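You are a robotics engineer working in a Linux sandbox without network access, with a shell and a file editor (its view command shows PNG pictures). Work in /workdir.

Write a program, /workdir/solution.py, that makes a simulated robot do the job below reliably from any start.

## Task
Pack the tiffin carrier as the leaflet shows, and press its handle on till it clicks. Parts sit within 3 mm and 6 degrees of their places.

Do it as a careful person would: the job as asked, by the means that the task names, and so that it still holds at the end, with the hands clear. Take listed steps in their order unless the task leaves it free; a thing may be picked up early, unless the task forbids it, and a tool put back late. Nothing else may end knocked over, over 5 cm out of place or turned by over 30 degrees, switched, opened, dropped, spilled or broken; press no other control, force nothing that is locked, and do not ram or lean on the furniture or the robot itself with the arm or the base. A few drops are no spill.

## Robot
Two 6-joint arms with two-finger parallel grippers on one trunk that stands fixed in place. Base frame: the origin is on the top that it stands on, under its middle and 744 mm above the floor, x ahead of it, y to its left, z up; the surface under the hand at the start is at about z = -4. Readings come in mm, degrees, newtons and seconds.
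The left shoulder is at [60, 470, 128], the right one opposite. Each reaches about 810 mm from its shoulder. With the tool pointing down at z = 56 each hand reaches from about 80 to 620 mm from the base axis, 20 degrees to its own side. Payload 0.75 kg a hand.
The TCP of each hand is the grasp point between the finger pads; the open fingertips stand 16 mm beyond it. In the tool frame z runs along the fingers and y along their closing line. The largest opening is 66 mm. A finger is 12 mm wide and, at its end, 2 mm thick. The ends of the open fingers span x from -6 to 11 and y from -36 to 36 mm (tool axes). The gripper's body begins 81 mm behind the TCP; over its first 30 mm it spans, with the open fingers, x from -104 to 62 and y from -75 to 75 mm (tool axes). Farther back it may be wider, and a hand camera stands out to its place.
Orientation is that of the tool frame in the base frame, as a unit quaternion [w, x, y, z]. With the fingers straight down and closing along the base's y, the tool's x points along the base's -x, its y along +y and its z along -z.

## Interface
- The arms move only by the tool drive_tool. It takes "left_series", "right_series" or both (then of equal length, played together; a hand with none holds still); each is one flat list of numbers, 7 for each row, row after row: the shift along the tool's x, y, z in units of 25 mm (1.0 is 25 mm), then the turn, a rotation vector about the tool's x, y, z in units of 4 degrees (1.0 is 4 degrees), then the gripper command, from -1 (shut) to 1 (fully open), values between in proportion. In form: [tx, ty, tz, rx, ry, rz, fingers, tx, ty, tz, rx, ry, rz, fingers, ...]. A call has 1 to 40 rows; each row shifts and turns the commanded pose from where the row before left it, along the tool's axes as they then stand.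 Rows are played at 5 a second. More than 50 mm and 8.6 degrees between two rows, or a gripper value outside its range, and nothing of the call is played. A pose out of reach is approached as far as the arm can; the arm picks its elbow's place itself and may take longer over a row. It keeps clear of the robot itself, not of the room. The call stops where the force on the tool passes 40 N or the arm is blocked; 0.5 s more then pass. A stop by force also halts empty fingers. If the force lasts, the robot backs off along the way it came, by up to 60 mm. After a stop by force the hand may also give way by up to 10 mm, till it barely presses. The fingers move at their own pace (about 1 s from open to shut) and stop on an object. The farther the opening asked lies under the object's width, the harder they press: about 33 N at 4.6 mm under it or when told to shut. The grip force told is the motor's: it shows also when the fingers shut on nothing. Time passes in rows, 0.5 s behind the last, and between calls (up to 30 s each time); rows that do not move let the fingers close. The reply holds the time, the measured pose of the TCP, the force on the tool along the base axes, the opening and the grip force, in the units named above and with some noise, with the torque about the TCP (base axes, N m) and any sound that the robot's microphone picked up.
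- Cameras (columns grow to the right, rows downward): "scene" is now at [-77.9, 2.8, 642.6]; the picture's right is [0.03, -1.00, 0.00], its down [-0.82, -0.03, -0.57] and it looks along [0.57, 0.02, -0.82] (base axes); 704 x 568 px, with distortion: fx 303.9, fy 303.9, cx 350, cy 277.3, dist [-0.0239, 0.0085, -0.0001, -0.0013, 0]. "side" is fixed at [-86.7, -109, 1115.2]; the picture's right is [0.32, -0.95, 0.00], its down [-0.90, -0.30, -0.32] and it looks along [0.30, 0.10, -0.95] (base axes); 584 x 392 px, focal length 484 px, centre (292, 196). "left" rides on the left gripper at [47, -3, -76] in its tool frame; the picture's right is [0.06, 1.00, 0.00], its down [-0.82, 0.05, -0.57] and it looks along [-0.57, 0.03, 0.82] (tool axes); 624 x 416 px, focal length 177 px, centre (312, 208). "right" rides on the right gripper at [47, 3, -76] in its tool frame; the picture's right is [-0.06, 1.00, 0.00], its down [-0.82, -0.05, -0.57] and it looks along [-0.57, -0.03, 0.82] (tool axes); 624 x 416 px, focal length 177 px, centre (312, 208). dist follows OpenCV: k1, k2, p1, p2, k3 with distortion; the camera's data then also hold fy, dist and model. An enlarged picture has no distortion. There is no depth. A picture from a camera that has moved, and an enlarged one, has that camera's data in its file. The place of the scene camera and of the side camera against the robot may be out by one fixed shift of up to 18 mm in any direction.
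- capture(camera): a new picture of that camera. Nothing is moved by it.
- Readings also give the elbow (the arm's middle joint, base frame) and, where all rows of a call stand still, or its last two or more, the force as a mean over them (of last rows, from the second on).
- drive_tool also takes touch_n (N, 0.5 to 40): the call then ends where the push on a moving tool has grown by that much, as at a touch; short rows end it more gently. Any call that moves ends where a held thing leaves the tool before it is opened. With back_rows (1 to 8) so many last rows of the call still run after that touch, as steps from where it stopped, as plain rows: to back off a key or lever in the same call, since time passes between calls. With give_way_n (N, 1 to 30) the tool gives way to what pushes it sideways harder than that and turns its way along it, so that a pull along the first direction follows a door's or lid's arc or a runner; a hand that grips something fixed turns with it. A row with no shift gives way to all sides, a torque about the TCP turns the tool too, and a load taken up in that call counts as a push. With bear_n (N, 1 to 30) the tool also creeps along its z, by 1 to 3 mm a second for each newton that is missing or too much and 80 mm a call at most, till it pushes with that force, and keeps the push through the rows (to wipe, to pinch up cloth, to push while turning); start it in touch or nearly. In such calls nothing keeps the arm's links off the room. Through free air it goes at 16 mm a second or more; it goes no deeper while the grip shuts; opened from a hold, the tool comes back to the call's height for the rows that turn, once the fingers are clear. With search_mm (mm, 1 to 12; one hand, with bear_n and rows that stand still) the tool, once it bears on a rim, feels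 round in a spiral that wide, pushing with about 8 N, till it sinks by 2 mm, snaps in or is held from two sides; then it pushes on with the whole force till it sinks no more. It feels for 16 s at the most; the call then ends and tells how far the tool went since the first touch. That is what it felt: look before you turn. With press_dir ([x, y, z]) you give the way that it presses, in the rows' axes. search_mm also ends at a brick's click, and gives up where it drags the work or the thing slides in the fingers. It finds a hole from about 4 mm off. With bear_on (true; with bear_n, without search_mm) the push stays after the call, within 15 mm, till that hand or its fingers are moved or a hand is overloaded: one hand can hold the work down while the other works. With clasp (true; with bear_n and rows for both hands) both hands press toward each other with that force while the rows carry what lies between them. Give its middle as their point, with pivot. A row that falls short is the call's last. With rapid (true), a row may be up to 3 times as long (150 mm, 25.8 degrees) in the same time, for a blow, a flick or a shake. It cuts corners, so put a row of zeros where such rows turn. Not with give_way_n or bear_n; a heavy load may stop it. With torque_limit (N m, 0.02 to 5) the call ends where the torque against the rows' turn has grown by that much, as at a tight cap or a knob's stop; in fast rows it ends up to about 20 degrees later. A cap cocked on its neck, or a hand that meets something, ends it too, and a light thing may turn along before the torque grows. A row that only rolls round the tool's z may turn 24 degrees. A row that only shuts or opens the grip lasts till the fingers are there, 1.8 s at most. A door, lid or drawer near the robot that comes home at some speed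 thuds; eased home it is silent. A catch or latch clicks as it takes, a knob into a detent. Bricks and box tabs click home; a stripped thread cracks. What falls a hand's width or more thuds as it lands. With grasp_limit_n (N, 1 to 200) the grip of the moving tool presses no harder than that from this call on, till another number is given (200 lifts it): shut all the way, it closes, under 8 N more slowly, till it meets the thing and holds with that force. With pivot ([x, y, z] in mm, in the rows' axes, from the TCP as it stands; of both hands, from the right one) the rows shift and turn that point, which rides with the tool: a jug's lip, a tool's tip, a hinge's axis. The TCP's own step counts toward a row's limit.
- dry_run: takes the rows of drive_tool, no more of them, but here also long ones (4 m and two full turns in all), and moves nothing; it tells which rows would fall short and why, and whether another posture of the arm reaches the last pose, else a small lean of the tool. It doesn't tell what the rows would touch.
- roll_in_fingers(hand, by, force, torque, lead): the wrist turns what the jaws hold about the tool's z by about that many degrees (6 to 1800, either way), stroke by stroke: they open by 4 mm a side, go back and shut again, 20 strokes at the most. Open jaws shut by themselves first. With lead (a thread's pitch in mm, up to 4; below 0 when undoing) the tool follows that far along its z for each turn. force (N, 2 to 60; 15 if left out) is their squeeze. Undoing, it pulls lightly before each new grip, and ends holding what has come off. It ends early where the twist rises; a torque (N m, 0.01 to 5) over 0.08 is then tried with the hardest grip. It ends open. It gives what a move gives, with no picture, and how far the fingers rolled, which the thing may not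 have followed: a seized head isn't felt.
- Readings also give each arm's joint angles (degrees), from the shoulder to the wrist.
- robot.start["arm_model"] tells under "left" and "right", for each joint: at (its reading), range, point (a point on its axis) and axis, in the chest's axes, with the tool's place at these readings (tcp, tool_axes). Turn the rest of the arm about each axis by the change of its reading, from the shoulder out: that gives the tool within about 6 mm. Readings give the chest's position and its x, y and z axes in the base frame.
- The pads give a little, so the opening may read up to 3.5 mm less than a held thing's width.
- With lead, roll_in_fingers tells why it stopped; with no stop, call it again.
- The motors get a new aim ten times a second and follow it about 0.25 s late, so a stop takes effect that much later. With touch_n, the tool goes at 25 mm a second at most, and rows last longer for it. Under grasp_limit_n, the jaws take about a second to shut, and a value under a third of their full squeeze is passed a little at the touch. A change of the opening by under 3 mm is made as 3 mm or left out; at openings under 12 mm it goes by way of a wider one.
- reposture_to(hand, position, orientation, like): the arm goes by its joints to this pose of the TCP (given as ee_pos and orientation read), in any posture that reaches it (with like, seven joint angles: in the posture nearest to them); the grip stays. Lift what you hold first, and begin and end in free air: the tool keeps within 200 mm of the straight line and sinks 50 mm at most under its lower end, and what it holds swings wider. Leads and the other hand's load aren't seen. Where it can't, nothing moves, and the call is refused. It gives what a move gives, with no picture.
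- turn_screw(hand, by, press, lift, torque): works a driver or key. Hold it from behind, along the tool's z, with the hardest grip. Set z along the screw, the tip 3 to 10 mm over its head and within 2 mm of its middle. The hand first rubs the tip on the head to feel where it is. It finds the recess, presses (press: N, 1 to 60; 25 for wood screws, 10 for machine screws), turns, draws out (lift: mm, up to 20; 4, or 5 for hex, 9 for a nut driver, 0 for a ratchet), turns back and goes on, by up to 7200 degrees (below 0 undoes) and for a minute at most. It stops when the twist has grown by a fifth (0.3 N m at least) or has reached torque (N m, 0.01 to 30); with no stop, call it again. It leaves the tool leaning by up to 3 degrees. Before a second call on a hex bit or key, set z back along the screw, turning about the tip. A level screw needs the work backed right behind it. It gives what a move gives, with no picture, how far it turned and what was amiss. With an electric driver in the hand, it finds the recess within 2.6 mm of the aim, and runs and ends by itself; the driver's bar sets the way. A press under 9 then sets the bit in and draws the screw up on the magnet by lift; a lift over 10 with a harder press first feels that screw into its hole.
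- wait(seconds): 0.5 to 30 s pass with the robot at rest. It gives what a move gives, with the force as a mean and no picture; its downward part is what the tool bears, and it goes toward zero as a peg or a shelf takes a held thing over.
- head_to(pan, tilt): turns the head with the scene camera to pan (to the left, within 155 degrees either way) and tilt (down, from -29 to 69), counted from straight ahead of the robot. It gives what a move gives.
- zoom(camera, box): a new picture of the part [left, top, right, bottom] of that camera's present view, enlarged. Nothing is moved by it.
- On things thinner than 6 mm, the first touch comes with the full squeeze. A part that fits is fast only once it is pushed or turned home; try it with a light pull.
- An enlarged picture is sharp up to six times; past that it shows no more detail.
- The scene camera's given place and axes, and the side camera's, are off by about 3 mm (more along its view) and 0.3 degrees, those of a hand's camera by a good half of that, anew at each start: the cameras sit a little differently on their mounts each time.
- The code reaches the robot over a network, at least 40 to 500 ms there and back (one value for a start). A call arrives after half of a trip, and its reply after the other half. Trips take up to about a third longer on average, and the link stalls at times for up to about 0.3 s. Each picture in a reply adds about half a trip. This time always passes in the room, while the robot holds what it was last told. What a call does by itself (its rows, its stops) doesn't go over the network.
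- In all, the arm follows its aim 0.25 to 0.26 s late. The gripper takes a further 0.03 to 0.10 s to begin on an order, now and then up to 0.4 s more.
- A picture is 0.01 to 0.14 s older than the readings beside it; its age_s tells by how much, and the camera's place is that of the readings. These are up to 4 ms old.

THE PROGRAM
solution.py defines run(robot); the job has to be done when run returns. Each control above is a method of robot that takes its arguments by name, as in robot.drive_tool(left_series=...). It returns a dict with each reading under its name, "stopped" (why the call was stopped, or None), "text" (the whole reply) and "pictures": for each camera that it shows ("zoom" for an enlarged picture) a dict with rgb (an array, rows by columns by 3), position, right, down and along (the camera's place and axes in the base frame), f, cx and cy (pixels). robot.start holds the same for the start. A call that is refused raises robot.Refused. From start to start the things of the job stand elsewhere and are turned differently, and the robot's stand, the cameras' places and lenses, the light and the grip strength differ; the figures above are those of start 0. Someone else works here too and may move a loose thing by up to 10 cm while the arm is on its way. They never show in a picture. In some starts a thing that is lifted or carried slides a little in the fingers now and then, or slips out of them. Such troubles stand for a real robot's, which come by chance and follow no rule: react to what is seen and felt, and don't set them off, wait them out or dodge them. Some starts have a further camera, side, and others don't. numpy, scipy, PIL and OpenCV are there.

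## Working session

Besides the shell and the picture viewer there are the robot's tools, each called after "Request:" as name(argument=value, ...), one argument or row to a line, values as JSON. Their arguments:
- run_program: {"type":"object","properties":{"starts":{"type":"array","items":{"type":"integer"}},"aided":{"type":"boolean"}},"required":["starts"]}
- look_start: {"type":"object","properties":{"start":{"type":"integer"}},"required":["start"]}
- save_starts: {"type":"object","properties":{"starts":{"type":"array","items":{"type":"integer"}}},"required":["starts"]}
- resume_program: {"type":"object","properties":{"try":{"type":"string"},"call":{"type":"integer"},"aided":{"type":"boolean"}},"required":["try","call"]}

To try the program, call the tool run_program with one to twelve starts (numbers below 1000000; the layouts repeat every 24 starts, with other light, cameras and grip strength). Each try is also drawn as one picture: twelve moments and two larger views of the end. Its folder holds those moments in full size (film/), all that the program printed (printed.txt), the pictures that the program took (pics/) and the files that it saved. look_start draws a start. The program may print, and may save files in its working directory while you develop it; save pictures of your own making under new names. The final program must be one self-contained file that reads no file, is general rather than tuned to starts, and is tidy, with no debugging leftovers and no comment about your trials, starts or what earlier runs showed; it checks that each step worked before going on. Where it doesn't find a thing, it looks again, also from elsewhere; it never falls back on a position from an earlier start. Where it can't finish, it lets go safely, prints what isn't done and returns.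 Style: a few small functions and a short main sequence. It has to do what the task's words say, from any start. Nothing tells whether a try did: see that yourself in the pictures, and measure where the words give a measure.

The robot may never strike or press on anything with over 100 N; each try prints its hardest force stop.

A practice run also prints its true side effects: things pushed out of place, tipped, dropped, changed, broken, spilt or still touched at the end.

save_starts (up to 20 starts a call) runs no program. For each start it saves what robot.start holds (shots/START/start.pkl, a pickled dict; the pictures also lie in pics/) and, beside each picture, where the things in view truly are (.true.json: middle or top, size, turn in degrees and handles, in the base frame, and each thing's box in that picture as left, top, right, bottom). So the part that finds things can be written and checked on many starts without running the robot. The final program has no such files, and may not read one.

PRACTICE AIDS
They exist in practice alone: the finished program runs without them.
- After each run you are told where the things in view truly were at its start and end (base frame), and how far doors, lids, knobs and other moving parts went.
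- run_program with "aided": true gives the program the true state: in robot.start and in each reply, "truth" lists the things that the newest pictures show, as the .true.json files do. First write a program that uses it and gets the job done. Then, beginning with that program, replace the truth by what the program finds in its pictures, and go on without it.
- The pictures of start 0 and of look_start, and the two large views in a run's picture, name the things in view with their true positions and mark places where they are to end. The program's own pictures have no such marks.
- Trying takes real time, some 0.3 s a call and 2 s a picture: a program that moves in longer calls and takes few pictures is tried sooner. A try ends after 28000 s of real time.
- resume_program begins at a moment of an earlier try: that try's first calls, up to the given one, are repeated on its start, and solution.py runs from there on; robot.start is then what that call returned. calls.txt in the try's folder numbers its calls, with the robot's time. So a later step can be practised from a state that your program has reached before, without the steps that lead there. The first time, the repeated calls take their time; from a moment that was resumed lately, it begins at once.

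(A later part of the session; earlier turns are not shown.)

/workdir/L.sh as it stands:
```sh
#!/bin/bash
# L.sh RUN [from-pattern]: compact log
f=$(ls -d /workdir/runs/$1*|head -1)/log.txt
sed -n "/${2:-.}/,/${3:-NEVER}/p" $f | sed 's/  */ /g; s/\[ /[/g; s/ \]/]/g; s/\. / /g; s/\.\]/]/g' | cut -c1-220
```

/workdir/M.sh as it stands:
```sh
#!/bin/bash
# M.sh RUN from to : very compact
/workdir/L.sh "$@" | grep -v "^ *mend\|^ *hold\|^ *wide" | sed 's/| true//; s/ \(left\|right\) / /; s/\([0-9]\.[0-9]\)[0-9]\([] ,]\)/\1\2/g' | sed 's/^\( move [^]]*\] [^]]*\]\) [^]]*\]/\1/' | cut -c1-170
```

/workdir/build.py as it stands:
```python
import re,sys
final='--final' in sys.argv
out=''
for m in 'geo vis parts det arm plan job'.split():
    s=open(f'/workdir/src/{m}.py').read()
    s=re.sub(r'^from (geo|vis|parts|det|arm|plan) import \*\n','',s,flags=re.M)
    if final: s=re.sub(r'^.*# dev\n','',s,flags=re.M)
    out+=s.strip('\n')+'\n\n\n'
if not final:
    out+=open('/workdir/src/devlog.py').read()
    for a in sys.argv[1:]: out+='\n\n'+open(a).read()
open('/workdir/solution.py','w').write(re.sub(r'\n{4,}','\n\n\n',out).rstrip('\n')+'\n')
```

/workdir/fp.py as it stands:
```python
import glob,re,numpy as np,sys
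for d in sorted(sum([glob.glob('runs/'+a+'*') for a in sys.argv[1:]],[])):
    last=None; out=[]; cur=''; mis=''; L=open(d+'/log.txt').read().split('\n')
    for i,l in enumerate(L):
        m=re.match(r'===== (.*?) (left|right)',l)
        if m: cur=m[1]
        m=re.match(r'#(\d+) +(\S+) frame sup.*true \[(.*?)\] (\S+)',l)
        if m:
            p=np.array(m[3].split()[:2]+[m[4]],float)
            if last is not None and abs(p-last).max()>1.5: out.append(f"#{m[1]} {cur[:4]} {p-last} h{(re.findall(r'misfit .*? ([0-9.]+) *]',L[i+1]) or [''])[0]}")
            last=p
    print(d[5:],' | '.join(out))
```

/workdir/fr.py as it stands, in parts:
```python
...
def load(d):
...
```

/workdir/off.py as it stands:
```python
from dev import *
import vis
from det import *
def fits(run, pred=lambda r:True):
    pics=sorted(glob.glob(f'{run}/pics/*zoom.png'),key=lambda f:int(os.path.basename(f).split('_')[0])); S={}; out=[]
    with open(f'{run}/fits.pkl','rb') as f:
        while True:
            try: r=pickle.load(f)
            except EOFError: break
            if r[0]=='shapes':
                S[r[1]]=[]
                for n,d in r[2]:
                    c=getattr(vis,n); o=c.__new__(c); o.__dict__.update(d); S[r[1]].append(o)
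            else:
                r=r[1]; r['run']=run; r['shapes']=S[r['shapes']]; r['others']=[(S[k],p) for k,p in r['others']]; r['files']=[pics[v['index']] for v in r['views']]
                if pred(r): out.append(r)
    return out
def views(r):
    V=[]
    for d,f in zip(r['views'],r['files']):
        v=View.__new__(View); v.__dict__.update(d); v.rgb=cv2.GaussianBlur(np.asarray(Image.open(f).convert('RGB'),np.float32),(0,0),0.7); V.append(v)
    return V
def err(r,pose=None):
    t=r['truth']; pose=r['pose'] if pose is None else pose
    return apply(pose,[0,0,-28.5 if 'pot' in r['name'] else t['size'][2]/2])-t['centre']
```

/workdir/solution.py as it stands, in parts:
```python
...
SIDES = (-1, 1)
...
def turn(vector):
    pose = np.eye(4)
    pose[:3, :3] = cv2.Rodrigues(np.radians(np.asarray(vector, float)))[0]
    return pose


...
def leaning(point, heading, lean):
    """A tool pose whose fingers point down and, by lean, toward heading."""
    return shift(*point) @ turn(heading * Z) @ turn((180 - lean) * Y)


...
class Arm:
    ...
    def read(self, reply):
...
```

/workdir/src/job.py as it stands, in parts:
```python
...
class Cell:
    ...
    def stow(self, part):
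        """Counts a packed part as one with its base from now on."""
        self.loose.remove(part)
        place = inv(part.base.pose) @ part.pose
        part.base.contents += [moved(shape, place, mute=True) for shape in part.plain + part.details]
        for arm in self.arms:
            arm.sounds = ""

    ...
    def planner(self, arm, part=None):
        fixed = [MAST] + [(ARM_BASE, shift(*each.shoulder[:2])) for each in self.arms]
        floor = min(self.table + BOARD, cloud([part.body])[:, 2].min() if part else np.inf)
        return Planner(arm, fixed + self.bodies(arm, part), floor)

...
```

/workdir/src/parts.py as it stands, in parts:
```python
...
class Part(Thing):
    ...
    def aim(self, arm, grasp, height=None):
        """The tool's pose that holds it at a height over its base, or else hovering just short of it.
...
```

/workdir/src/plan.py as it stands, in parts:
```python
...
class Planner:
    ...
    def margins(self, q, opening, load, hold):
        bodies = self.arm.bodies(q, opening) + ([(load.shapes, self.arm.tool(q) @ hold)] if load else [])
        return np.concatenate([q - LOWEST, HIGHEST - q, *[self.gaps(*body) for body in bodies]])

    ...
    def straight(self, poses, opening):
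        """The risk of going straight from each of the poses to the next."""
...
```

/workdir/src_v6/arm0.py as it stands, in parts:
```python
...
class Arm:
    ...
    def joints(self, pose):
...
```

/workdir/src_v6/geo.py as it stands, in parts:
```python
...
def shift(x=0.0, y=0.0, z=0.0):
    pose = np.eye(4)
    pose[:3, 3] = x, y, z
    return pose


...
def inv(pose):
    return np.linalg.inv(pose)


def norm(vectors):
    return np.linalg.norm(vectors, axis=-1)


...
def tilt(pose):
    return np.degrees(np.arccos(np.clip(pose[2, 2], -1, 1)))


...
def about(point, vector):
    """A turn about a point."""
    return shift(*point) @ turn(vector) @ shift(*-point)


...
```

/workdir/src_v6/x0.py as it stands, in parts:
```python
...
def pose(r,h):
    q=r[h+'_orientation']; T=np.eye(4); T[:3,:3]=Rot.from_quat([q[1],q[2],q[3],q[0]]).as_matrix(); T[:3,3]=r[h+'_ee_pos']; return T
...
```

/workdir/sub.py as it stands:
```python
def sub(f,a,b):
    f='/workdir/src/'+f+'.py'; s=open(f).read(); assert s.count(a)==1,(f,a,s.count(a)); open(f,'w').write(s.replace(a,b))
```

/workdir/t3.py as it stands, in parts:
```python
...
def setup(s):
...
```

View /workdir/runs/026_start110/film.png

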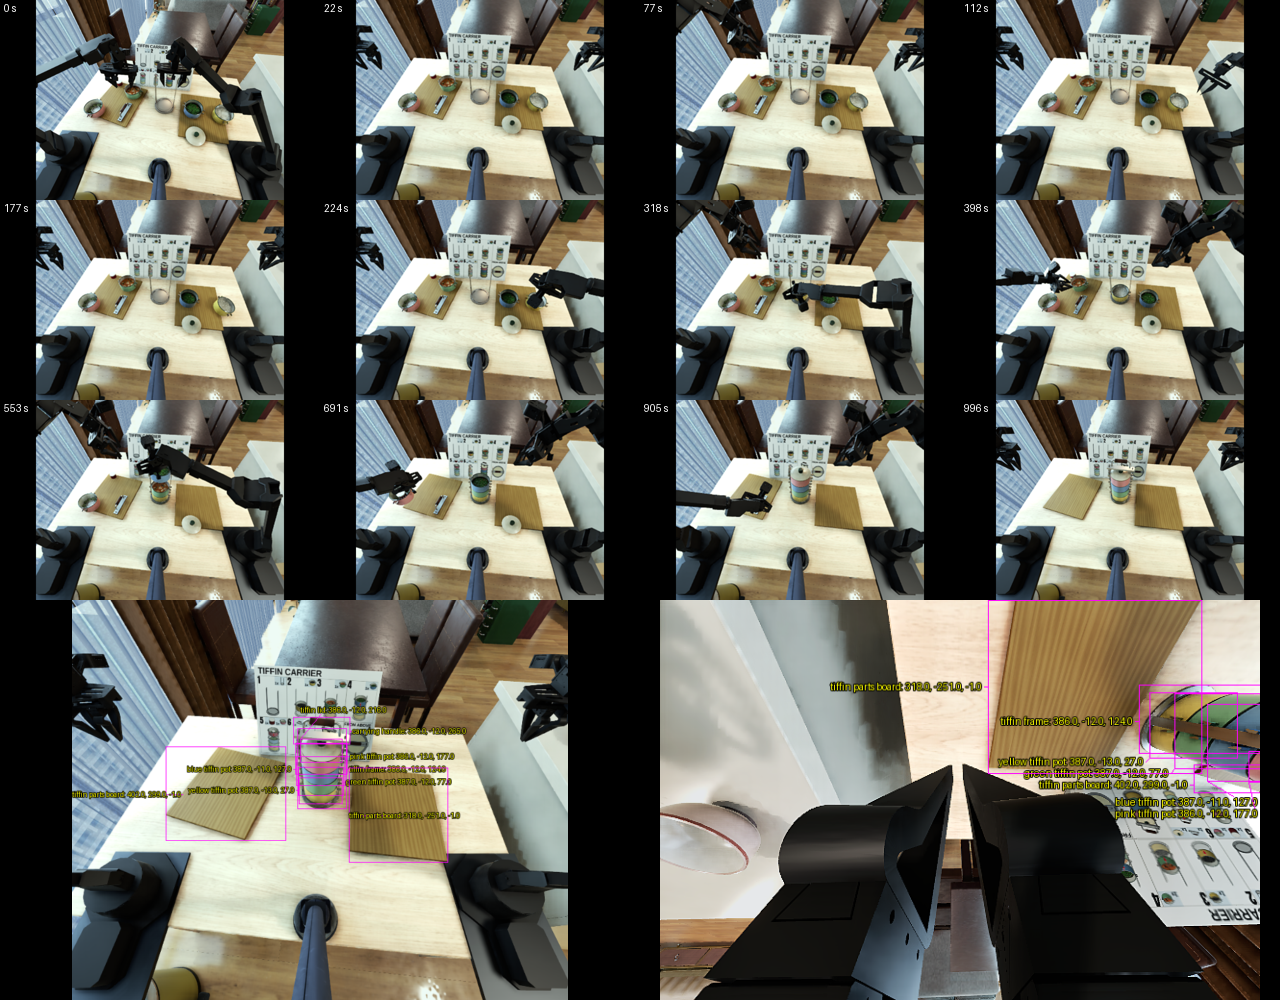

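```bash
cd /workdir; cat > t21.py <<'E'
from t3 import *
import off
names=['lo%d'%i for i in range(6)]+['hi%d'%i for i in range(6)]+['hand','handT','fore','foreT']
def case(run,state,k,lean,ang,d,rot):
    cell,T=setup(18); S=pickle.load(open(f'runs/{run}/{state}.pkl','rb'))
    for a,s in zip(cell.arms,S['arms']): a.__dict__.update(s)
    for t,p in zip([cell.frame,cell.leaflet,*cell.parts],S['poses']): t.pose=p
    for p in cell.parts:
        if p.name not in S['loose']: p.pose=p.base.pose@shift(z=p.seat); cell.stow(p)
    p=cell.parts[k]; arm=cell.arms[0]; P=cell.planner(arm,p)
    g=min([sp@g for g in p.grasps for sp in p.turns if abs(180-tilt(g)-lean)<1],key=lambda g:norm(g[:3,3]-ang))
    spin=min(p.turns,key=lambda s:P.straight([p.aim(arm,s@g,z) for z in (*p.stops,p.seat)],4))
    for f in (0,1):
        tool=p.aim(arm,spin@g); pose=tool@inv(g); pose=shift(*f*np.array(d))@about(pose[:3,3],f*np.array(rot))@pose; g2=inv(pose)@tool
        for z in (*p.stops[:3],p.seat):
            q=arm.joints(p.aim(arm,spin@g2,z)); m=P.margins(q,4,None,None)
            print(f,round(z),q.round(),[(names[i],round(m[i],1)) for i in np.argsort(m)[:2]])
import glob; print(sorted(glob.glob('runs/026_start42/state*')))
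st=sorted(glob.glob('runs/026_start42/state*'),key=lambda s:int(s.split('state')[1][:-4]))[2].split('/')[-1][:-4]
case('026_start42',st,1,54,[-38.4,37.31,2.52],[-2.93,2.2,-2.36],[-5.54,.47,2.24])
case('026_start42',st,1,48,[-34.44,40.98,0.86],[-2.91,1.6,-0.5],[-3.2,-1.55,1.07])
E
OMP_NUM_THREADS=1 python3 t21.py; python3 -c "
import pickle;d=pickle.load(open('/workdir/shots/18/start.pkl','rb'));print([ (j['range']) for j in d['arm_model']['left']['joints']] if 'joints' in d['arm_model']['left'] else d['arm_model']['left'].keys())"
```

```text
['runs/026_start42/state0.pkl', 'runs/026_start42/state227.pkl', 'runs/026_start42/state23.pkl', 'runs/026_start42/state278.pkl', 'runs/026_start42/state322.pkl', 'runs/026_start42/state376.pkl', 'runs/026_start42/state420.pkl', 'runs/026_start42/state457.pkl', 'runs/026_start42/state77.pkl']
0 325 [-66.  32.  40.  21.  58. -26.] [('lo2', np.float64(20.4)), ('hi1', np.float64(40.1))]
0 291 [-69.  38.  37.  33.  62. -41.] [('lo2', np.float64(17.0)), ('hi1', np.float64(34.3))]
0 251 [-69.  35.  49.  36.  54. -47.] [('hand', np.float64(18.3)), ('lo2', np.float64(29.4))]
0 112 [-69.  39.  69.  54.  37. -71.] [('hand', np.float64(16.3)), ('hi1', np.float64(33.0))]
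1 325 [-66.  38.  27.  19.  68. -18.] [('lo2', np.float64(6.9)), ('hi1', np.float64(33.7))]
1 291 [-68.  45.  22.  29.  72. -30.] [('lo2', np.float64(1.5)), ('hi1', np.float64(27.0))]
1 251 [-68.  39.  41.  32.  61. -38.] [('hand', np.float64(16.5)), ('lo2', np.float64(21.3))]
1 112 [-68.  40.  65.  45.  40. -58.] [('hand', np.float64(16.5)), ('hi1', np.float64(31.7))]
0 325 [-64.  35.  32.  12.  66. -15.] [('lo2', np.float64(11.9)), ('hi1', np.float64(36.9))]
0 291 [-67.  39.  32.  23.  67. -29.] [('lo2', np.float64(12.2)), ('hi1', np.float64(33.2))]
0 251 [-67.  35.  47.  25.  57. -34.] [('hand', np.float64(21.5)), ('lo2', np.float64(26.8))]
0 112 [-67.  38.  69.  38.  35. -52.] [('hand', np.float64(11.4)), ('hi1', np.float64(34.5))]
1 325 [-63.  45.  11.   9.  80. -11.] [('lo2', np.float64(-8.8)), ('hi1', np.float64(26.9))]
1 291 [-66.  49.  11.  19.  79. -23.] [('lo2', np.float64(-8.8)), ('hi1', np.float64(23.2))]
1 251 [-66.  38.  39.  21.  63. -29.] [('lo2', np.float64(19.3)), ('hand', np.float64(21.2))]
1 112 [-66.  39.  65.  30.  39. -44.] [('hand', np.float64(9.3)), ('hi1', np.float64(33.3))]
dict_keys(['at', 'range', 'point', 'axis', 'slides', 'tcp', 'tool_axes'])
```

```bash
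cd /workdir && python3 fp.py 026 | cut -c1-170 | head -20; echo; python3 fp.py 023 025 | cut -c1-170 | head -20
```

```text
026_start110 #46 yell [ 2. -1.  2.] h133.07 | #110 blue [ 1. -1.  2.] h173.6
026_start27 
026_start37 
026_start42 
026_start47 
026_start66 

023_start37 
023_start42 
023_start47 
023_start53 #37 yell [ 1.  3. -1.] h65.09
023_start55 
023_start59 
023_start65 #31 yell [1. 2. 0.] h133.67
023_start66 
025_start103 
025_start47 
025_start53 
025_start55 
```

```bash
cd /workdir && ./M.sh 026_start110 "^#41 " "^#50 " | cut -c1-130; echo; ./M.sh 026_start110 "^#105 " "^#112 " | cut -c1-130
```

```text
#41 track yellow pot sup 0.6 [(229, 0.69)]  [385 -12 216] -103.0 0 err [-3.2 6 5.5] -0.7
#42 base frame sup 0.7 [(127, 0.71), (661, 0.73)] [0.1 -0.0 0] [-0 -0 0.0]  [384 -11 124] -103.0 0 err [-2.5 6.6 5.9] -0.4
 misfit [-0.9 -1 250.6] [-0.2 -0.3 -0.2]
 inhand [35.4 33.6 -4.7] [-0.1 -0.5 0.4] [-0.0 -0.1 -0.0]
 move [-0.3 -0.2 4.9] [0.1 -0.0 -0] [0.3, 0.5, 1.7]
 move [-0.5 0.1 0.3] [0.0 -0.1 0.0] [-0.2, 1.1, 1.3]
#43 track yellow pot sup 0.6 [(207, 0.67)]  [384 -11 157] -103.0 0 err [-2.5 5.3 5.6] -0.3
#44 base frame sup 0.7 [(197, 0.7), (561, 0.73)] [-0.0 -0.0 -0] [0 0 -0.1]  [384 -11 124] -103.0 0 err [-2.5 6.5 5.9] -0.5
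 misfit [-0.9 -0.3 191.7] [-0.2 -0.0 0.2]
 inhand [36.4 34.5 -3.2] [0.5 -1.2 -1.3] [-0.1 -0.1 0.0]
 move [0.4 -0.0 -1.1] [-0.0 0.0 -0.0] [-0.1, 1.5, 3.1]
#45 track yellow pot sup 0.6 [(183, 0.65)]  [387 -10 99] -100.0 3 err [-2.7 5.7 5] -0.4
#46 base frame sup 0.7 [(224, 0.7), (593, 0.72)] [1.2 -1.0 0] [-0.0 -0.0 1.8]  [386 -12 124] -101.0 0 err [-3.2 6.5 5.9] -0.7
 misfit [0.7 0.4 133.0] [-3.2 -1.0 1.2]
 inhand [38.3 33.1 -1.9] [0.4 -0.1 -0.1] [0.4 -3.4 3.1]
 move [1.3 -0.0 -0.1] [0.1 -0.2 -0.0] [-6.0, -13.3, -4.6]
 move [1.3 -0.0 -0.2] [0.2 -0.0 -0.0] [-2.7, -5.9, -2.0]
 move [0.2 -1.2 -0.7] [-0.2 0.2 -0.0] [-5.0, -12.3, -4.2]
#47 track yellow pot sup 0.6 [(174, 0.66)]  [386 -13 99] -101.0 1 err [-2.8 6.2 5.7] -0.7
#48 base frame sup 0.7 [(215, 0.75), (587, 0.71)] [0.1 0.0 0] [-0 -0 0.0]  [386 -12 124] -101.0 0 err [-3.1 6.5 5.9] -0.6
 misfit [-1.2 -0.5 133.7] [0.2 0.2 -0.1]
 inhand [38.3 33.2 -2.0] [0.1 -0.0 0.0] [0.0 -0.0 -0.0]
 move [-1.7 0.5 -0.6] [-0.1 -0.1 0.1] [1.1, 1.5, 1.4]
 move [-0.5 0.0 -0.9] [0.0 0.3 -0.0] [-6.0, -13.1, -2.5]
#49 track yellow pot sup 0.6 [(169, 0.73)]  [385 -12 40] -101.0 1 err [-2 6.8 5.7] -0.7
#50 base frame sup 0.7 [(288, 0.71), (579, 0.71)] [-0.1 0.1 -0] [-0 -0 0.0]  [386 -11 124] -101.0 0 err [-3.2 5.6 5.9] -0.5

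#105 track blue pot sup 0.6 [(228, 0.69)]  [385 -9 217] 79.0 0 err [-2.9 4.6 4.9] -0.4
#106 base frame sup 0.6 [(111, 0.73), (399, 0.65)] [-0.0 -0.0 -0] [0 0 -0.0]  [386 -12 124] -101.0 0 err [-3.1 6.5 5.9] -0.6
 misfit [1.6 0.5 250.9] [0.0 0.1 0.2]
 inhand [39.7 34.9 3.2] [0.0 0.1 -1.0] [-0.0 0.0 -0.0]
 move [-0.1 0.4 -4.7] [-0.4 0.1 0.1] [8.3, 20.8, 4.0]
 move [0.2 -0.1 3.5] [0.2 -0.3 -0.1] [-0.1, 0.7, -9.0]
 move [0.2 -1.4 1.8] [0.1 0.2 -0.1] [3.5, 9.3, 2.7]
#107 track blue pot sup 0.6 [(229, 0.69)]  [386 -12 218] 78.0 1 err [-3.7 4.7 4.8] 0.4
#108 base frame sup 0.6 [(108, 0.79), (399, 0.68)] [0.0 0.0 0] [-0 -0 0.0]  [386 -12 124] -101.0 0 err [-3 6.5 5.9] -0.6
 misfit [-1.2 -0.3 251.8] [0.3 -0.0 -0.0]
 inhand [39.5 34.8 3.9] [-0.0 0.2 -0.7] [0.0 0.0 0.1]
 move [1.3 1.1 -3.1] [0.1 -0.0 -0.2] [-1.5, -1.1, -3.9]
 move [0.5 -0.8 -2.1] [-0.0 -0.1 0.0] [6.4, 17.8, -1.6]
 move [0.1 -1.8 -1.0] [-0.5 0.1 0.1] [-0.3, -2.9, -6.2]
#109 track blue pot sup 0.5 [(198, 0.58)]  [386 -14 139] 82.0 1 err [-2.4 6.2 5.5] -2.4
#110 base frame sup 0.6 [(177, 0.76), (408, 0.67)] [0.9 -1.2 -0] [-0.0 -0.0 2.4]  [387 -13 124] -99.0 0 err [-3.1 6.2 5.9] -0.2
 misfit [-0.6 -0.4 173.6] [0.9 0.5 -1.2]
 inhand [40.1 35.1 5.1] [0.9 -0.1 -1.7] [0.1 0.8 1.0]
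 move [0.8 1.2 0.6] [0.3 0.3 -0.6] [7.7, 18.5, -1.7]
 move [-0.4 0.2 1.5] [0.2 -0.2 0.0] [7.3, 17.8, -1.5]
#111 track blue pot sup 0.6 [(202, 0.68)]  [386 -12 143] 84.0 0 err [-2.6 5.7 5.4] -0.4
#112 base frame sup 0.6 [(184, 0.76), (423, 0.65)] [-0.5 0.2 -0] [-0.0 -0.0 1.2]  [386 -12 124] -98.0 0 err [-2.7 5.5 5.9] 0.1
```

```bash
cd /workdir && cat > e2.py <<'E'
from sub import sub
sub('parts', '''    pinches = [turn(side * angle * Z) @ leaning((53.5, 3.5 * side, z), -90 * side, lean)
               for side, angle in product(SIDES, (36, 42, 48, 52))
               for lean, z in ((36, -2.5), (42, -2.5), (48, -1), (54, 0.5))]
''','''    pinches = [turn(side * angle * Z) @ leaning((53.5, 3.5 * side, (lean - 48) / 5), -90 * side, lean)
               for side, angle, lean in product(SIDES, (36, 42, 48, 52), (36, 42, 48, 54))]
''')
sub('parts', '''                turns=(0, 180), grasps=grasps, opening=40, width=4, base=frame, seat=seat, stops=stops, lean_cost=0.012)''',
'''                turns=(0, 180), grasps=grasps, opening=40, width=4, base=frame, seat=seat, stops=stops, lean_cost=0.008)''')
sub('parts', "0.08 * failures", "0.06 * failures")
E
python3 e2.py; python3 build.py --final; wc solution.py; awk 'length>120' solution.py | wc -l; grep -n "log(\|show(\|TRUTH\|Counting\|# dev\|open(\|pickle\|record(\|checkpoint" solution.py; python3 -c "import solution"; export OMP_NUM_THREADS=1; (python3 t3.py 0 1 2 3 5 7 > a.txt & python3 t3.py 9 11 13 17 18 23 > b.txt; wait); cat a.txt b.txt | sed 's/ [0-9]\+s//g'
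```

```text
 1304  7749 61036 solution.py
0
332:        for blur in np.geomspace(reach / 2, 0.25, max(2, round(2 * np.log(2 * reach)))):
514:    dy, dx = np.gradient(np.log(view.rgb + 20), axis=(0, 1))
0 yell 0.67 L42 | gree 0.53 L48 | blue 0.28 L36 | sauc 0.33 L0 | pink 0.44 L36 | lid 0.24 L50 | hand 0.23 L33
1 yell 0.41 L48 | gree 0.58 L48 | blue 0.44 L36 | sauc 0.38 L0 | pink 0.29 L36 | lid 0.30 L50 | hand 0.24 L33
2 yell 0.47 L42 | gree 0.58 L42 | blue 0.31 L36 | sauc 0.34 L0 | pink 0.40 L42 | lid 0.29 L40 | hand 0.27 L47
3 yell 0.50 L36 | gree 0.56 L54 | blue 0.27 L36 | sauc 0.32 L0 | pink 0.69 L48 | lid 0.23 L30 | hand 0.35 L47
5 yell 0.50 L42 | gree 0.62 L48 | blue 0.25 L36 | sauc 0.75 L20 | pink 0.51 L48 | lid 0.24 L30 | hand 0.30 L52
7 yell 1.03/9.00 L48 | gree 0.44 L42 | blue 0.41 L48 | sauc 0.37 L0 | pink 0.27 L36 | lid 0.43 L50 | hand 0.28 L33
9 yell 0.76 L42 | gree 0.50 L48 | blue 0.35 L36 | sauc 0.34 L0 | pink 0.39 L36 | lid 0.28 L50 | hand 0.22 L33
11 yell 0.43 L36 | gree 0.71 L54 | blue 0.33 L36 | sauc 0.33 L0 | pink 0.75 L48 | lid 0.25 L30 | hand 0.31 L52
13 yell 0.44 L36 | gree 0.65 L54 | blue 0.31 L36 | sauc 0.33 L0 | pink 1.40/9.00 L48 | lid 0.34 L30 | hand 0.39 L52
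17 yell 0.42 L36 | gree 0.70 L48 | blue 0.29 L36 | sauc 0.35 L0 | pink 0.83 L54 | lid 0.23 L40 | hand 0.34 L47
18 yell 0.37 L48 | gree 0.79 L54 | blue 0.32 L36 | sauc 0.32 L0 | pink 0.56 L54 | lid 0.30 L30 | hand 0.33 L52
23 yell 0.46 L36 | gree 0.64 L42 | blue 0.29 L36 | sauc 0.36 L0 | pink 0.96/9.00 L48 | lid 0.24 L40 | hand 0.27 L47
```

Request:
run_program(
  starts=[112,113,114,115,116,118,119,120,121,122,123,131],
)

```text
start 112: the program ran to its end; ended at 599 s after 392 calls; force stops 0; side effects: none; picture: runs/027_start112/film.png
truly, at the start (base frame, mm): tiffin frame middle [363.0, -37.0, 125.0], turned -89.0 degrees; yellow tiffin pot middle [307.0, -405.0, 33.0], turned -34.0 degrees; green tiffin pot middle [422.0, 186.0, 33.0], turned -96.0 degrees; blue tiffin pot middle [401.0, -216.0, 33.0], turned -82.0 degrees; pink tiffin pot middle [321.0, 354.0, 33.0], turned 171.0 degrees; chilli sauce cup middle [460.0, 342.0, 22.0], turned -179.0 degrees; tiffin lid middle [211.0, -192.0, 23.0], turned 74.0 degrees; carrying handle middle [265.0, 183.0, 33.0], turned -6.0 degrees; tiffin parts board middle [344.0, 260.0, 0.0], turned -96.0 degrees; tiffin parts board middle [325.0, -287.0, 0.0], turned -82.0 degrees; tiffin leaflet middle [606.0, -36.0, 127.0], turned -91.0 degrees
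truly, at the end (base frame, mm): tiffin frame middle [363.0, -37.0, 125.0], turned -89.0 degrees; yellow tiffin pot middle [364.0, -37.0, 28.0], turned 92.0 degrees; green tiffin pot middle [364.0, -37.0, 78.0], turned -89.0 degrees; blue tiffin pot middle [364.0, -37.0, 128.0], turned -88.0 degrees; pink tiffin pot middle [363.0, -37.0, 178.0], turned 91.0 degrees; chilli sauce cup middle [363.0, -37.0, 178.0], turned 92.0 degrees; tiffin lid middle [364.0, -37.0, 217.0], turned -64.0 degrees; carrying handle middle [363.0, -37.0, 266.0], turned -89.0 degrees; tiffin parts board middle [325.0, -287.0, 0.0], turned -82.0 degrees; tiffin parts board middle [344.0, 260.0, 0.0], turned -96.0 degrees
The tiffin carrier is packed, and its handle has clicked.

start 113: the program ran to its end; ended at 664 s after 391 calls; force stops 0; side effects: none; picture: runs/027_start113/film.png
truly, at the start (base frame, mm): tiffin frame middle [392.0, -62.0, 121.0], turned -86.0 degrees; yellow tiffin pot middle [376.0, -465.0, 29.0], turned -105.0 degrees; green tiffin pot middle [423.0, 162.0, 29.0], turned -99.0 degrees; blue tiffin pot middle [413.0, -266.0, 29.0], turned -74.0 degrees; pink tiffin pot middle [237.0, 355.0, 29.0], turned 125.0 degrees; chilli sauce cup middle [427.0, 286.0, 18.0], turned -137.0 degrees; tiffin lid middle [156.0, -233.0, 15.0], turned 77.0 degrees; carrying handle middle [267.0, 167.0, 29.0], turned -9.0 degrees; tiffin parts board middle [350.0, 240.0, -4.0], turned -99.0 degrees; tiffin parts board middle [348.0, -347.0, -4.0], turned -74.0 degrees; tiffin leaflet middle [627.0, -55.0, 123.0], turned -92.0 degrees
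truly, at the end (base frame, mm): tiffin frame middle [393.0, -62.0, 121.0], turned -85.0 degrees; yellow tiffin pot middle [394.0, -62.0, 24.0], turned -86.0 degrees; green tiffin pot middle [393.0, -62.0, 74.0], turned -86.0 degrees; blue tiffin pot middle [392.0, -62.0, 124.0], turned -86.0 degrees; pink tiffin pot middle [393.0, -63.0, 174.0], turned 94.0 degrees; chilli sauce cup middle [393.0, -63.0, 174.0], turned 154.0 degrees; tiffin lid middle [394.0, -61.0, 213.0], turned -59.0 degrees; carrying handle middle [393.0, -62.0, 262.0], turned -86.0 degrees; tiffin parts board middle [348.0, -347.0, -4.0], turned -74.0 degrees; tiffin parts board middle [350.0, 240.0, -4.0], turned -99.0 degrees
The tiffin carrier is packed, and its handle has clicked.

start 114: the program ran to its end; ended at 647 s after 455 calls; force stops 0; side effects: none; picture: runs/027_start114/film.png
truly, at the start (base frame, mm): tiffin frame middle [409.0, -67.0, 128.0], turned -80.0 degrees; yellow tiffin pot middle [412.0, -481.0, 36.0], turned 168.0 degrees; green tiffin pot middle [417.0, 157.0, 36.0], turned -111.0 degrees; blue tiffin pot middle [440.0, -287.0, 36.0], turned -68.0 degrees; pink tiffin pot middle [297.0, 358.0, 36.0], turned 41.0 degrees; chilli sauce cup middle [432.0, 279.0, 25.0], turned 32.0 degrees; tiffin lid middle [195.0, -302.0, 26.0], turned -44.0 degrees; carrying handle middle [265.0, 195.0, 36.0], turned -21.0 degrees; tiffin parts board middle [362.0, 248.0, 3.0], turned -111.0 degrees; tiffin leaflet middle [621.0, -61.0, 130.0], turned -93.0 degrees; tiffin parts board middle [384.0, -375.0, 3.0], turned -68.0 degrees
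truly, at the end (base frame, mm): tiffin frame middle [409.0, -66.0, 128.0], turned -80.0 degrees; yellow tiffin pot middle [410.0, -67.0, 31.0], turned 99.0 degrees; green tiffin pot middle [409.0, -67.0, 81.0], turned -80.0 degrees; blue tiffin pot middle [411.0, -67.0, 131.0], turned -80.0 degrees; pink tiffin pot middle [410.0, -66.0, 181.0], turned 100.0 degrees; chilli sauce cup middle [410.0, -65.0, 181.0], turned 75.0 degrees; tiffin lid middle [410.0, -67.0, 220.0], turned 6.0 degrees; carrying handle middle [409.0, -66.0, 269.0], turned -80.0 degrees; tiffin parts board middle [384.0, -375.0, 3.0], turned -68.0 degrees; tiffin parts board middle [362.0, 248.0, 3.0], turned -111.0 degrees
Setback: the handle does not come into line
The tiffin carrier is packed, and its handle has clicked.

start 115: the program ran to its end; ended at 593 s after 396 calls; force stops 0; side effects: none; picture: runs/027_start115/film.png
truly, at the start (base frame, mm): tiffin frame middle [364.0, 11.0, 123.0], turned -91.0 degrees; yellow tiffin pot middle [347.0, -418.0, 31.0], turned -138.0 degrees; green tiffin pot middle [424.0, 258.0, 31.0], turned -103.0 degrees; blue tiffin pot middle [479.0, -248.0, 31.0], turned -161.0 degrees; pink tiffin pot middle [316.0, 475.0, 31.0], turned -62.0 degrees; chilli sauce cup middle [512.0, 412.0, 19.0], turned -96.0 degrees; tiffin lid middle [197.0, -200.0, 20.0], turned 78.0 degrees; carrying handle middle [268.0, 273.0, 31.0], turned -13.0 degrees; tiffin parts board middle [355.0, 340.0, -3.0], turned -103.0 degrees; tiffin parts board middle [375.0, -273.0, -3.0], turned -68.0 degrees
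truly, at the end (base frame, mm): tiffin frame middle [364.0, 12.0, 123.0], turned -91.0 degrees; yellow tiffin pot middle [365.0, 11.0, 25.0], turned -91.0 degrees; green tiffin pot middle [364.0, 12.0, 75.0], turned -91.0 degrees; blue tiffin pot middle [363.0, 12.0, 125.0], turned 89.0 degrees; pink tiffin pot middle [364.0, 11.0, 175.0], turned 89.0 degrees; chilli sauce cup middle [364.0, 11.0, 176.0], turned -97.0 degrees; tiffin lid middle [364.0, 11.0, 215.0], turned -51.0 degrees; carrying handle middle [364.0, 12.0, 264.0], turned 89.0 degrees; tiffin parts board middle [355.0, 340.0, -3.0], turned -103.0 degrees; tiffin parts board middle [375.0, -273.0, -3.0], turned -68.0 degrees
The tiffin carrier is packed, and its handle has clicked.

start 116: the program ran to its end; ended at 658 s after 381 calls; force stops 0; side effects: none; picture: runs/027_start116/film.png
truly, at the start (base frame, mm): tiffin frame middle [377.0, -55.0, 126.0], turned -84.0 degrees; yellow tiffin pot middle [392.0, -467.0, 34.0], turned -34.0 degrees; green tiffin pot middle [429.0, 142.0, 34.0], turned -98.0 degrees; blue tiffin pot middle [428.0, -260.0, 34.0], turned -70.0 degrees; pink tiffin pot middle [270.0, 337.0, 34.0], turned -163.0 degrees; chilli sauce cup middle [439.0, 282.0, 23.0], turned -28.0 degrees; tiffin lid middle [182.0, -281.0, 24.0], turned 66.0 degrees; carrying handle middle [272.0, 145.0, 34.0], turned -8.0 degrees; tiffin parts board middle [354.0, 218.0, 1.0], turned -98.0 degrees; tiffin parts board middle [369.0, -345.0, 1.0], turned -70.0 degrees; tiffin leaflet middle [625.0, -35.0, 128.0], turned -91.0 degrees
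truly, at the end (base frame, mm): tiffin frame middle [378.0, -54.0, 126.0], turned -85.0 degrees; yellow tiffin pot middle [379.0, -54.0, 29.0], turned 95.0 degrees; green tiffin pot middle [378.0, -55.0, 79.0], turned -85.0 degrees; blue tiffin pot middle [378.0, -54.0, 129.0], turned -84.0 degrees; pink tiffin pot middle [378.0, -55.0, 179.0], turned 95.0 degrees; tiffin lid middle [379.0, -55.0, 219.0], turned -78.0 degrees; carrying handle middle [378.0, -54.0, 267.0], turned -84.0 degrees; tiffin parts board middle [369.0, -345.0, 1.0], turned -70.0 degrees; tiffin parts board middle [354.0, 218.0, 1.0], turned -98.0 degrees
The tiffin carrier is packed, and its handle has clicked.

start 118: the program ran to its end; ended at 646 s after 396 calls; force stops 0; side effects: none; picture: runs/027_start118/film.png
truly, at the start (base frame, mm): tiffin frame middle [406.0, 16.0, 122.0], turned -100.0 degrees; yellow tiffin pot middle [338.0, -335.0, 30.0], turned 152.0 degrees; green tiffin pot middle [436.0, 217.0, 30.0], turned -113.0 degrees; blue tiffin pot middle [393.0, -159.0, 30.0], turned -89.0 degrees; pink tiffin pot middle [282.0, 433.0, 30.0], turned -49.0 degrees; chilli sauce cup middle [503.0, 388.0, 18.0], turned -18.0 degrees; tiffin lid middle [144.0, -113.0, 19.0], turned 179.0 degrees; carrying handle middle [183.0, 251.0, 8.0], turned 79.0 degrees; tiffin parts board middle [382.0, 310.0, -4.0], turned -113.0 degrees; tiffin parts board middle [309.0, -221.0, -4.0], turned -89.0 degrees; tiffin leaflet middle [626.0, -27.0, 124.0], turned -97.0 degrees
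truly, at the end (base frame, mm): tiffin frame middle [407.0, 17.0, 122.0], turned -100.0 degrees; yellow tiffin pot middle [408.0, 17.0, 25.0], turned 79.0 degrees; green tiffin pot middle [407.0, 17.0, 75.0], turned -100.0 degrees; blue tiffin pot middle [407.0, 17.0, 125.0], turned -100.0 degrees; pink tiffin pot middle [406.0, 17.0, 175.0], turned 79.0 degrees; chilli sauce cup middle [407.0, 18.0, 175.0], turned 167.0 degrees; tiffin lid middle [406.0, 16.0, 214.0], turned 20.0 degrees; carrying handle middle [407.0, 17.0, 263.0], turned 80.0 degrees; tiffin parts board middle [382.0, 310.0, -4.0], turned -113.0 degrees; tiffin parts board middle [309.0, -221.0, -4.0], turned -89.0 degrees
Setback: the green pot is not where it was
The tiffin carrier is packed, and its handle has clicked.

start 119: the program ran to its end; ended at 763 s after 375 calls; force stops 0; side effects: none; picture: runs/027_start119/film.png
truly, at the start (base frame, mm): tiffin frame middle [372.0, -48.0, 130.0], turned -90.0 degrees; yellow tiffin pot middle [341.0, -440.0, 38.0], turned 12.0 degrees; green tiffin pot middle [420.0, 171.0, 38.0], turned -100.0 degrees; blue tiffin pot middle [401.0, -267.0, 38.0], turned -73.0 degrees; pink tiffin pot middle [176.0, 330.0, 35.0], turned -84.0 degrees; chilli sauce cup middle [491.0, 269.0, 26.0], turned -32.0 degrees; tiffin lid middle [221.0, -289.0, 27.0], turned -163.0 degrees; carrying handle middle [264.0, 179.0, 38.0], turned -10.0 degrees; tiffin parts board middle [348.0, 251.0, 4.0], turned -100.0 degrees; tiffin parts board middle [338.0, -350.0, 4.0], turned -73.0 degrees; tiffin leaflet middle [620.0, -12.0, 132.0], turned -90.0 degrees
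truly, at the end (base frame, mm): tiffin frame middle [372.0, -48.0, 130.0], turned -90.0 degrees; yellow tiffin pot middle [372.0, -49.0, 33.0], turned 90.0 degrees; green tiffin pot middle [373.0, -49.0, 83.0], turned -91.0 degrees; blue tiffin pot middle [373.0, -48.0, 133.0], turned -90.0 degrees; pink tiffin pot middle [372.0, -49.0, 183.0], turned 89.0 degrees; chilli sauce cup middle [373.0, -49.0, 183.0], turned -32.0 degrees; tiffin lid middle [371.0, -48.0, 222.0], turned 56.0 degrees; carrying handle middle [372.0, -48.0, 271.0], turned -91.0 degrees; tiffin parts board middle [338.0, -350.0, 4.0], turned -73.0 degrees; tiffin parts board middle [348.0, 251.0, 4.0], turned -100.0 degrees
The tiffin carrier is packed, and its handle has clicked.

start 120: the program ran to its end; ended at 668 s after 394 calls; force stops 0; side effects: none; picture: runs/027_start120/film.png
truly, at the start (base frame, mm): tiffin frame middle [347.0, -1.0, 121.0], turned -82.0 degrees; yellow tiffin pot middle [354.0, -459.0, 29.0], turned -93.0 degrees; green tiffin pot middle [392.0, 206.0, 29.0], turned -101.0 degrees; blue tiffin pot middle [401.0, -217.0, 29.0], turned -63.0 degrees; pink tiffin pot middle [258.0, 397.0, 29.0], turned -45.0 degrees; chilli sauce cup middle [382.0, 339.0, 17.0], turned 81.0 degrees; tiffin lid middle [253.0, -266.0, 18.0], turned -154.0 degrees; carrying handle middle [236.0, 216.0, 29.0], turned -11.0 degrees; tiffin parts board middle [321.0, 286.0, -5.0], turned -101.0 degrees; tiffin leaflet middle [590.0, 5.0, 123.0], turned -88.0 degrees; tiffin parts board middle [353.0, -309.0, -5.0], turned -63.0 degrees
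truly, at the end (base frame, mm): tiffin frame middle [347.0, 0.0, 121.0], turned -82.0 degrees; yellow tiffin pot middle [348.0, 0.0, 24.0], turned 98.0 degrees; green tiffin pot middle [347.0, -1.0, 74.0], turned -82.0 degrees; blue tiffin pot middle [347.0, 0.0, 124.0], turned -82.0 degrees; pink tiffin pot middle [346.0, -1.0, 174.0], turned 98.0 degrees; chilli sauce cup middle [345.0, -1.0, 174.0], turned -161.0 degrees; tiffin lid middle [347.0, -2.0, 213.0], turned 85.0 degrees; carrying handle middle [347.0, 0.0, 262.0], turned -82.0 degrees; tiffin parts board middle [353.0, -309.0, -5.0], turned -63.0 degrees; tiffin parts board middle [321.0, 286.0, -5.0], turned -101.0 degrees
The tiffin carrier is packed, and its handle has clicked.

start 121: the program ran to its end; ended at 678 s after 441 calls; force stops 0; side effects: none; picture: runs/027_start121/film.png
truly, at the start (base frame, mm): tiffin frame middle [380.0, 15.0, 121.0], turned -91.0 degrees; yellow tiffin pot middle [272.0, -433.0, 29.0], turned 4.0 degrees; green tiffin pot middle [414.0, 226.0, 29.0], turned -95.0 degrees; blue tiffin pot middle [357.0, -154.0, 29.0], turned -74.0 degrees; pink tiffin pot middle [228.0, 433.0, 29.0], turned 66.0 degrees; chilli sauce cup middle [431.0, 391.0, 18.0], turned -52.0 degrees; tiffin lid middle [165.0, -149.0, 15.0], turned -111.0 degrees; carrying handle middle [258.0, 221.0, 29.0], turned -5.0 degrees; tiffin parts board middle [336.0, 299.0, -4.0], turned -95.0 degrees; tiffin parts board middle [363.0, -261.0, -4.0], turned -72.0 degrees; tiffin leaflet middle [604.0, 38.0, 123.0], turned -86.0 degrees
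truly, at the end (base frame, mm): tiffin frame middle [381.0, 17.0, 121.0], turned -92.0 degrees; yellow tiffin pot middle [381.0, 17.0, 24.0], turned 88.0 degrees; green tiffin pot middle [382.0, 17.0, 74.0], turned -92.0 degrees; blue tiffin pot middle [380.0, 17.0, 124.0], turned -91.0 degrees; pink tiffin pot middle [380.0, 15.0, 174.0], turned -92.0 degrees; chilli sauce cup middle [381.0, 16.0, 175.0], turned -173.0 degrees; tiffin lid middle [382.0, 16.0, 214.0], turned 127.0 degrees; carrying handle middle [381.0, 17.0, 262.0], turned -92.0 degrees; tiffin parts board middle [336.0, 299.0, -4.0], turned -95.0 degrees; tiffin parts board middle [363.0, -261.0, -4.0], turned -72.0 degrees
Setback: the handle does not come into line
The tiffin carrier is packed, and its handle has clicked.

start 122: the program ran to its end; ended at 578 s after 393 calls; force stops 0; side effects: none; picture: runs/027_start122/film.png
truly, at the start (base frame, mm): tiffin frame middle [406.0, -30.0, 124.0], turned -91.0 degrees; yellow tiffin pot middle [377.0, -430.0, 32.0], turned 4.0 degrees; green tiffin pot middle [439.0, 195.0, 32.0], turned -101.0 degrees; blue tiffin pot middle [420.0, -250.0, 32.0], turned -75.0 degrees; pink tiffin pot middle [235.0, 374.0, 32.0], turned 30.0 degrees; chilli sauce cup middle [425.0, 385.0, 21.0], turned 7.0 degrees; tiffin lid middle [209.0, -298.0, 22.0], turned 33.0 degrees; carrying handle middle [283.0, 205.0, 32.0], turned -11.0 degrees; tiffin parts board middle [368.0, 275.0, -1.0], turned -101.0 degrees; tiffin parts board middle [353.0, -330.0, -1.0], turned -75.0 degrees; tiffin leaflet middle [630.0, -18.0, 126.0], turned -88.0 degrees
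truly, at the end (base frame, mm): tiffin frame middle [406.0, -30.0, 124.0], turned -92.0 degrees; yellow tiffin pot middle [405.0, -30.0, 27.0], turned 89.0 degrees; green tiffin pot middle [406.0, -29.0, 77.0], turned -91.0 degrees; blue tiffin pot middle [406.0, -31.0, 127.0], turned -91.0 degrees; pink tiffin pot middle [406.0, -31.0, 177.0], turned -92.0 degrees; chilli sauce cup middle [407.0, -31.0, 178.0], turned -174.0 degrees; tiffin lid middle [405.0, -31.0, 217.0], turned -98.0 degrees; carrying handle middle [406.0, -30.0, 265.0], turned -92.0 degrees; tiffin parts board middle [353.0, -330.0, -1.0], turned -75.0 degrees; tiffin parts board middle [368.0, 275.0, -1.0], turned -101.0 degrees
The tiffin carrier is packed, and its handle has clicked.

start 123: the program ran to its end; ended at 705 s after 380 calls; force stops 0; side effects: none; picture: runs/027_start123/film.png
truly, at the start (base frame, mm): tiffin frame middle [380.0, -71.0, 126.0], turned -83.0 degrees; yellow tiffin pot middle [292.0, -484.0, 34.0], turned 177.0 degrees; green tiffin pot middle [450.0, 180.0, 34.0], turned -109.0 degrees; blue tiffin pot middle [433.0, -374.0, 34.0], turned 99.0 degrees; pink tiffin pot middle [337.0, 358.0, 34.0], turned -109.0 degrees; chilli sauce cup middle [493.0, 312.0, 23.0], turned 168.0 degrees; tiffin lid middle [203.0, -255.0, 24.0], turned 46.0 degrees; carrying handle middle [297.0, 213.0, 34.0], turned -19.0 degrees; tiffin parts board middle [391.0, 270.0, 1.0], turned -109.0 degrees; tiffin leaflet middle [618.0, -61.0, 128.0], turned -93.0 degrees; tiffin parts board middle [323.0, -367.0, 1.0], turned -83.0 degrees
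truly, at the end (base frame, mm): tiffin frame middle [387.0, -76.0, 126.0], turned -83.0 degrees; yellow tiffin pot middle [386.0, -76.0, 29.0], turned -82.0 degrees; green tiffin pot middle [386.0, -75.0, 79.0], turned -83.0 degrees; blue tiffin pot middle [386.0, -76.0, 129.0], turned 97.0 degrees; pink tiffin pot middle [387.0, -76.0, 179.0], turned -83.0 degrees; chilli sauce cup middle [388.0, -76.0, 180.0], turned -5.0 degrees; tiffin lid middle [387.0, -77.0, 219.0], turned -95.0 degrees; carrying handle middle [387.0, -76.0, 267.0], turned -83.0 degrees; tiffin parts board middle [323.0, -367.0, 1.0], turned -83.0 degrees; tiffin parts board middle [391.0, 270.0, 1.0], turned -109.0 degrees
Setback: the left arm is held back
The tiffin carrier is packed, and its handle has clicked.

start 131: the program ran to its end; ended at 690 s after 398 calls; force stops 0; side effects: none; picture: runs/027_start131/film.png
truly, at the start (base frame, mm): tiffin frame middle [355.0, -95.0, 125.0], turned -97.0 degrees; yellow tiffin pot middle [254.0, -498.0, 33.0], turned 49.0 degrees; green tiffin pot middle [401.0, 122.0, 33.0], turned -101.0 degrees; blue tiffin pot middle [392.0, -299.0, 33.0], turned -82.0 degrees; pink tiffin pot middle [238.0, 319.0, 33.0], turned 71.0 degrees; chilli sauce cup middle [398.0, 239.0, 22.0], turned -124.0 degrees; tiffin lid middle [220.0, -307.0, 23.0], turned 167.0 degrees; carrying handle middle [245.0, 131.0, 33.0], turned -11.0 degrees; tiffin parts board middle [329.0, 202.0, 0.0], turned -101.0 degrees; tiffin parts board middle [317.0, -371.0, 0.0], turned -82.0 degrees; tiffin leaflet middle [589.0, -66.0, 127.0], turned -89.0 degrees
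truly, at the end (base frame, mm): tiffin frame middle [358.0, -93.0, 125.0], turned -91.0 degrees; yellow tiffin pot middle [359.0, -93.0, 28.0], turned -91.0 degrees; green tiffin pot middle [359.0, -94.0, 78.0], turned -91.0 degrees; blue tiffin pot middle [359.0, -93.0, 128.0], turned -91.0 degrees; pink tiffin pot middle [359.0, -93.0, 178.0], turned -91.0 degrees; chilli sauce cup middle [360.0, -93.0, 178.0], turned -81.0 degrees; tiffin lid middle [359.0, -94.0, 217.0], turned 16.0 degrees; carrying handle middle [358.0, -93.0, 266.0], turned 89.0 degrees; tiffin parts board middle [317.0, -371.0, 0.0], turned -82.0 degrees; tiffin parts board middle [330.0, 202.0, 0.0], turned -101.0 degrees
Setback: the left arm was stopped: stopped in row 11 (left hand): the held thing left the tool; the commanded pose is now the measured one
The tiffin carrier is packed, and its handle has clicked.
```

```bash
cd /workdir; cp solution.py final_027.py; head -5 runs/027_start123/calls.txt | cut -c1-200; ls runs/027_start123/pics | head -5; ls runs/027_start123/pics | wc -l; python3 - <<'E'
import re
L=open('/workdir/runs/027_start123/calls.txt').read().strip().split('\n')
print(L[40][:300]); print(L[41][:300])
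E
```

```text
1 1.9 s drive_tool
2 4.8 s drive_tool
3 6.7 s drive_tool
4 10.2 s drive_tool
5 11.5 s head_to
000_left.json
000_left.png
000_right.json
000_right.png
000_scene.json
388
41 106.4 s zoom
42 106.7 s zoom
```

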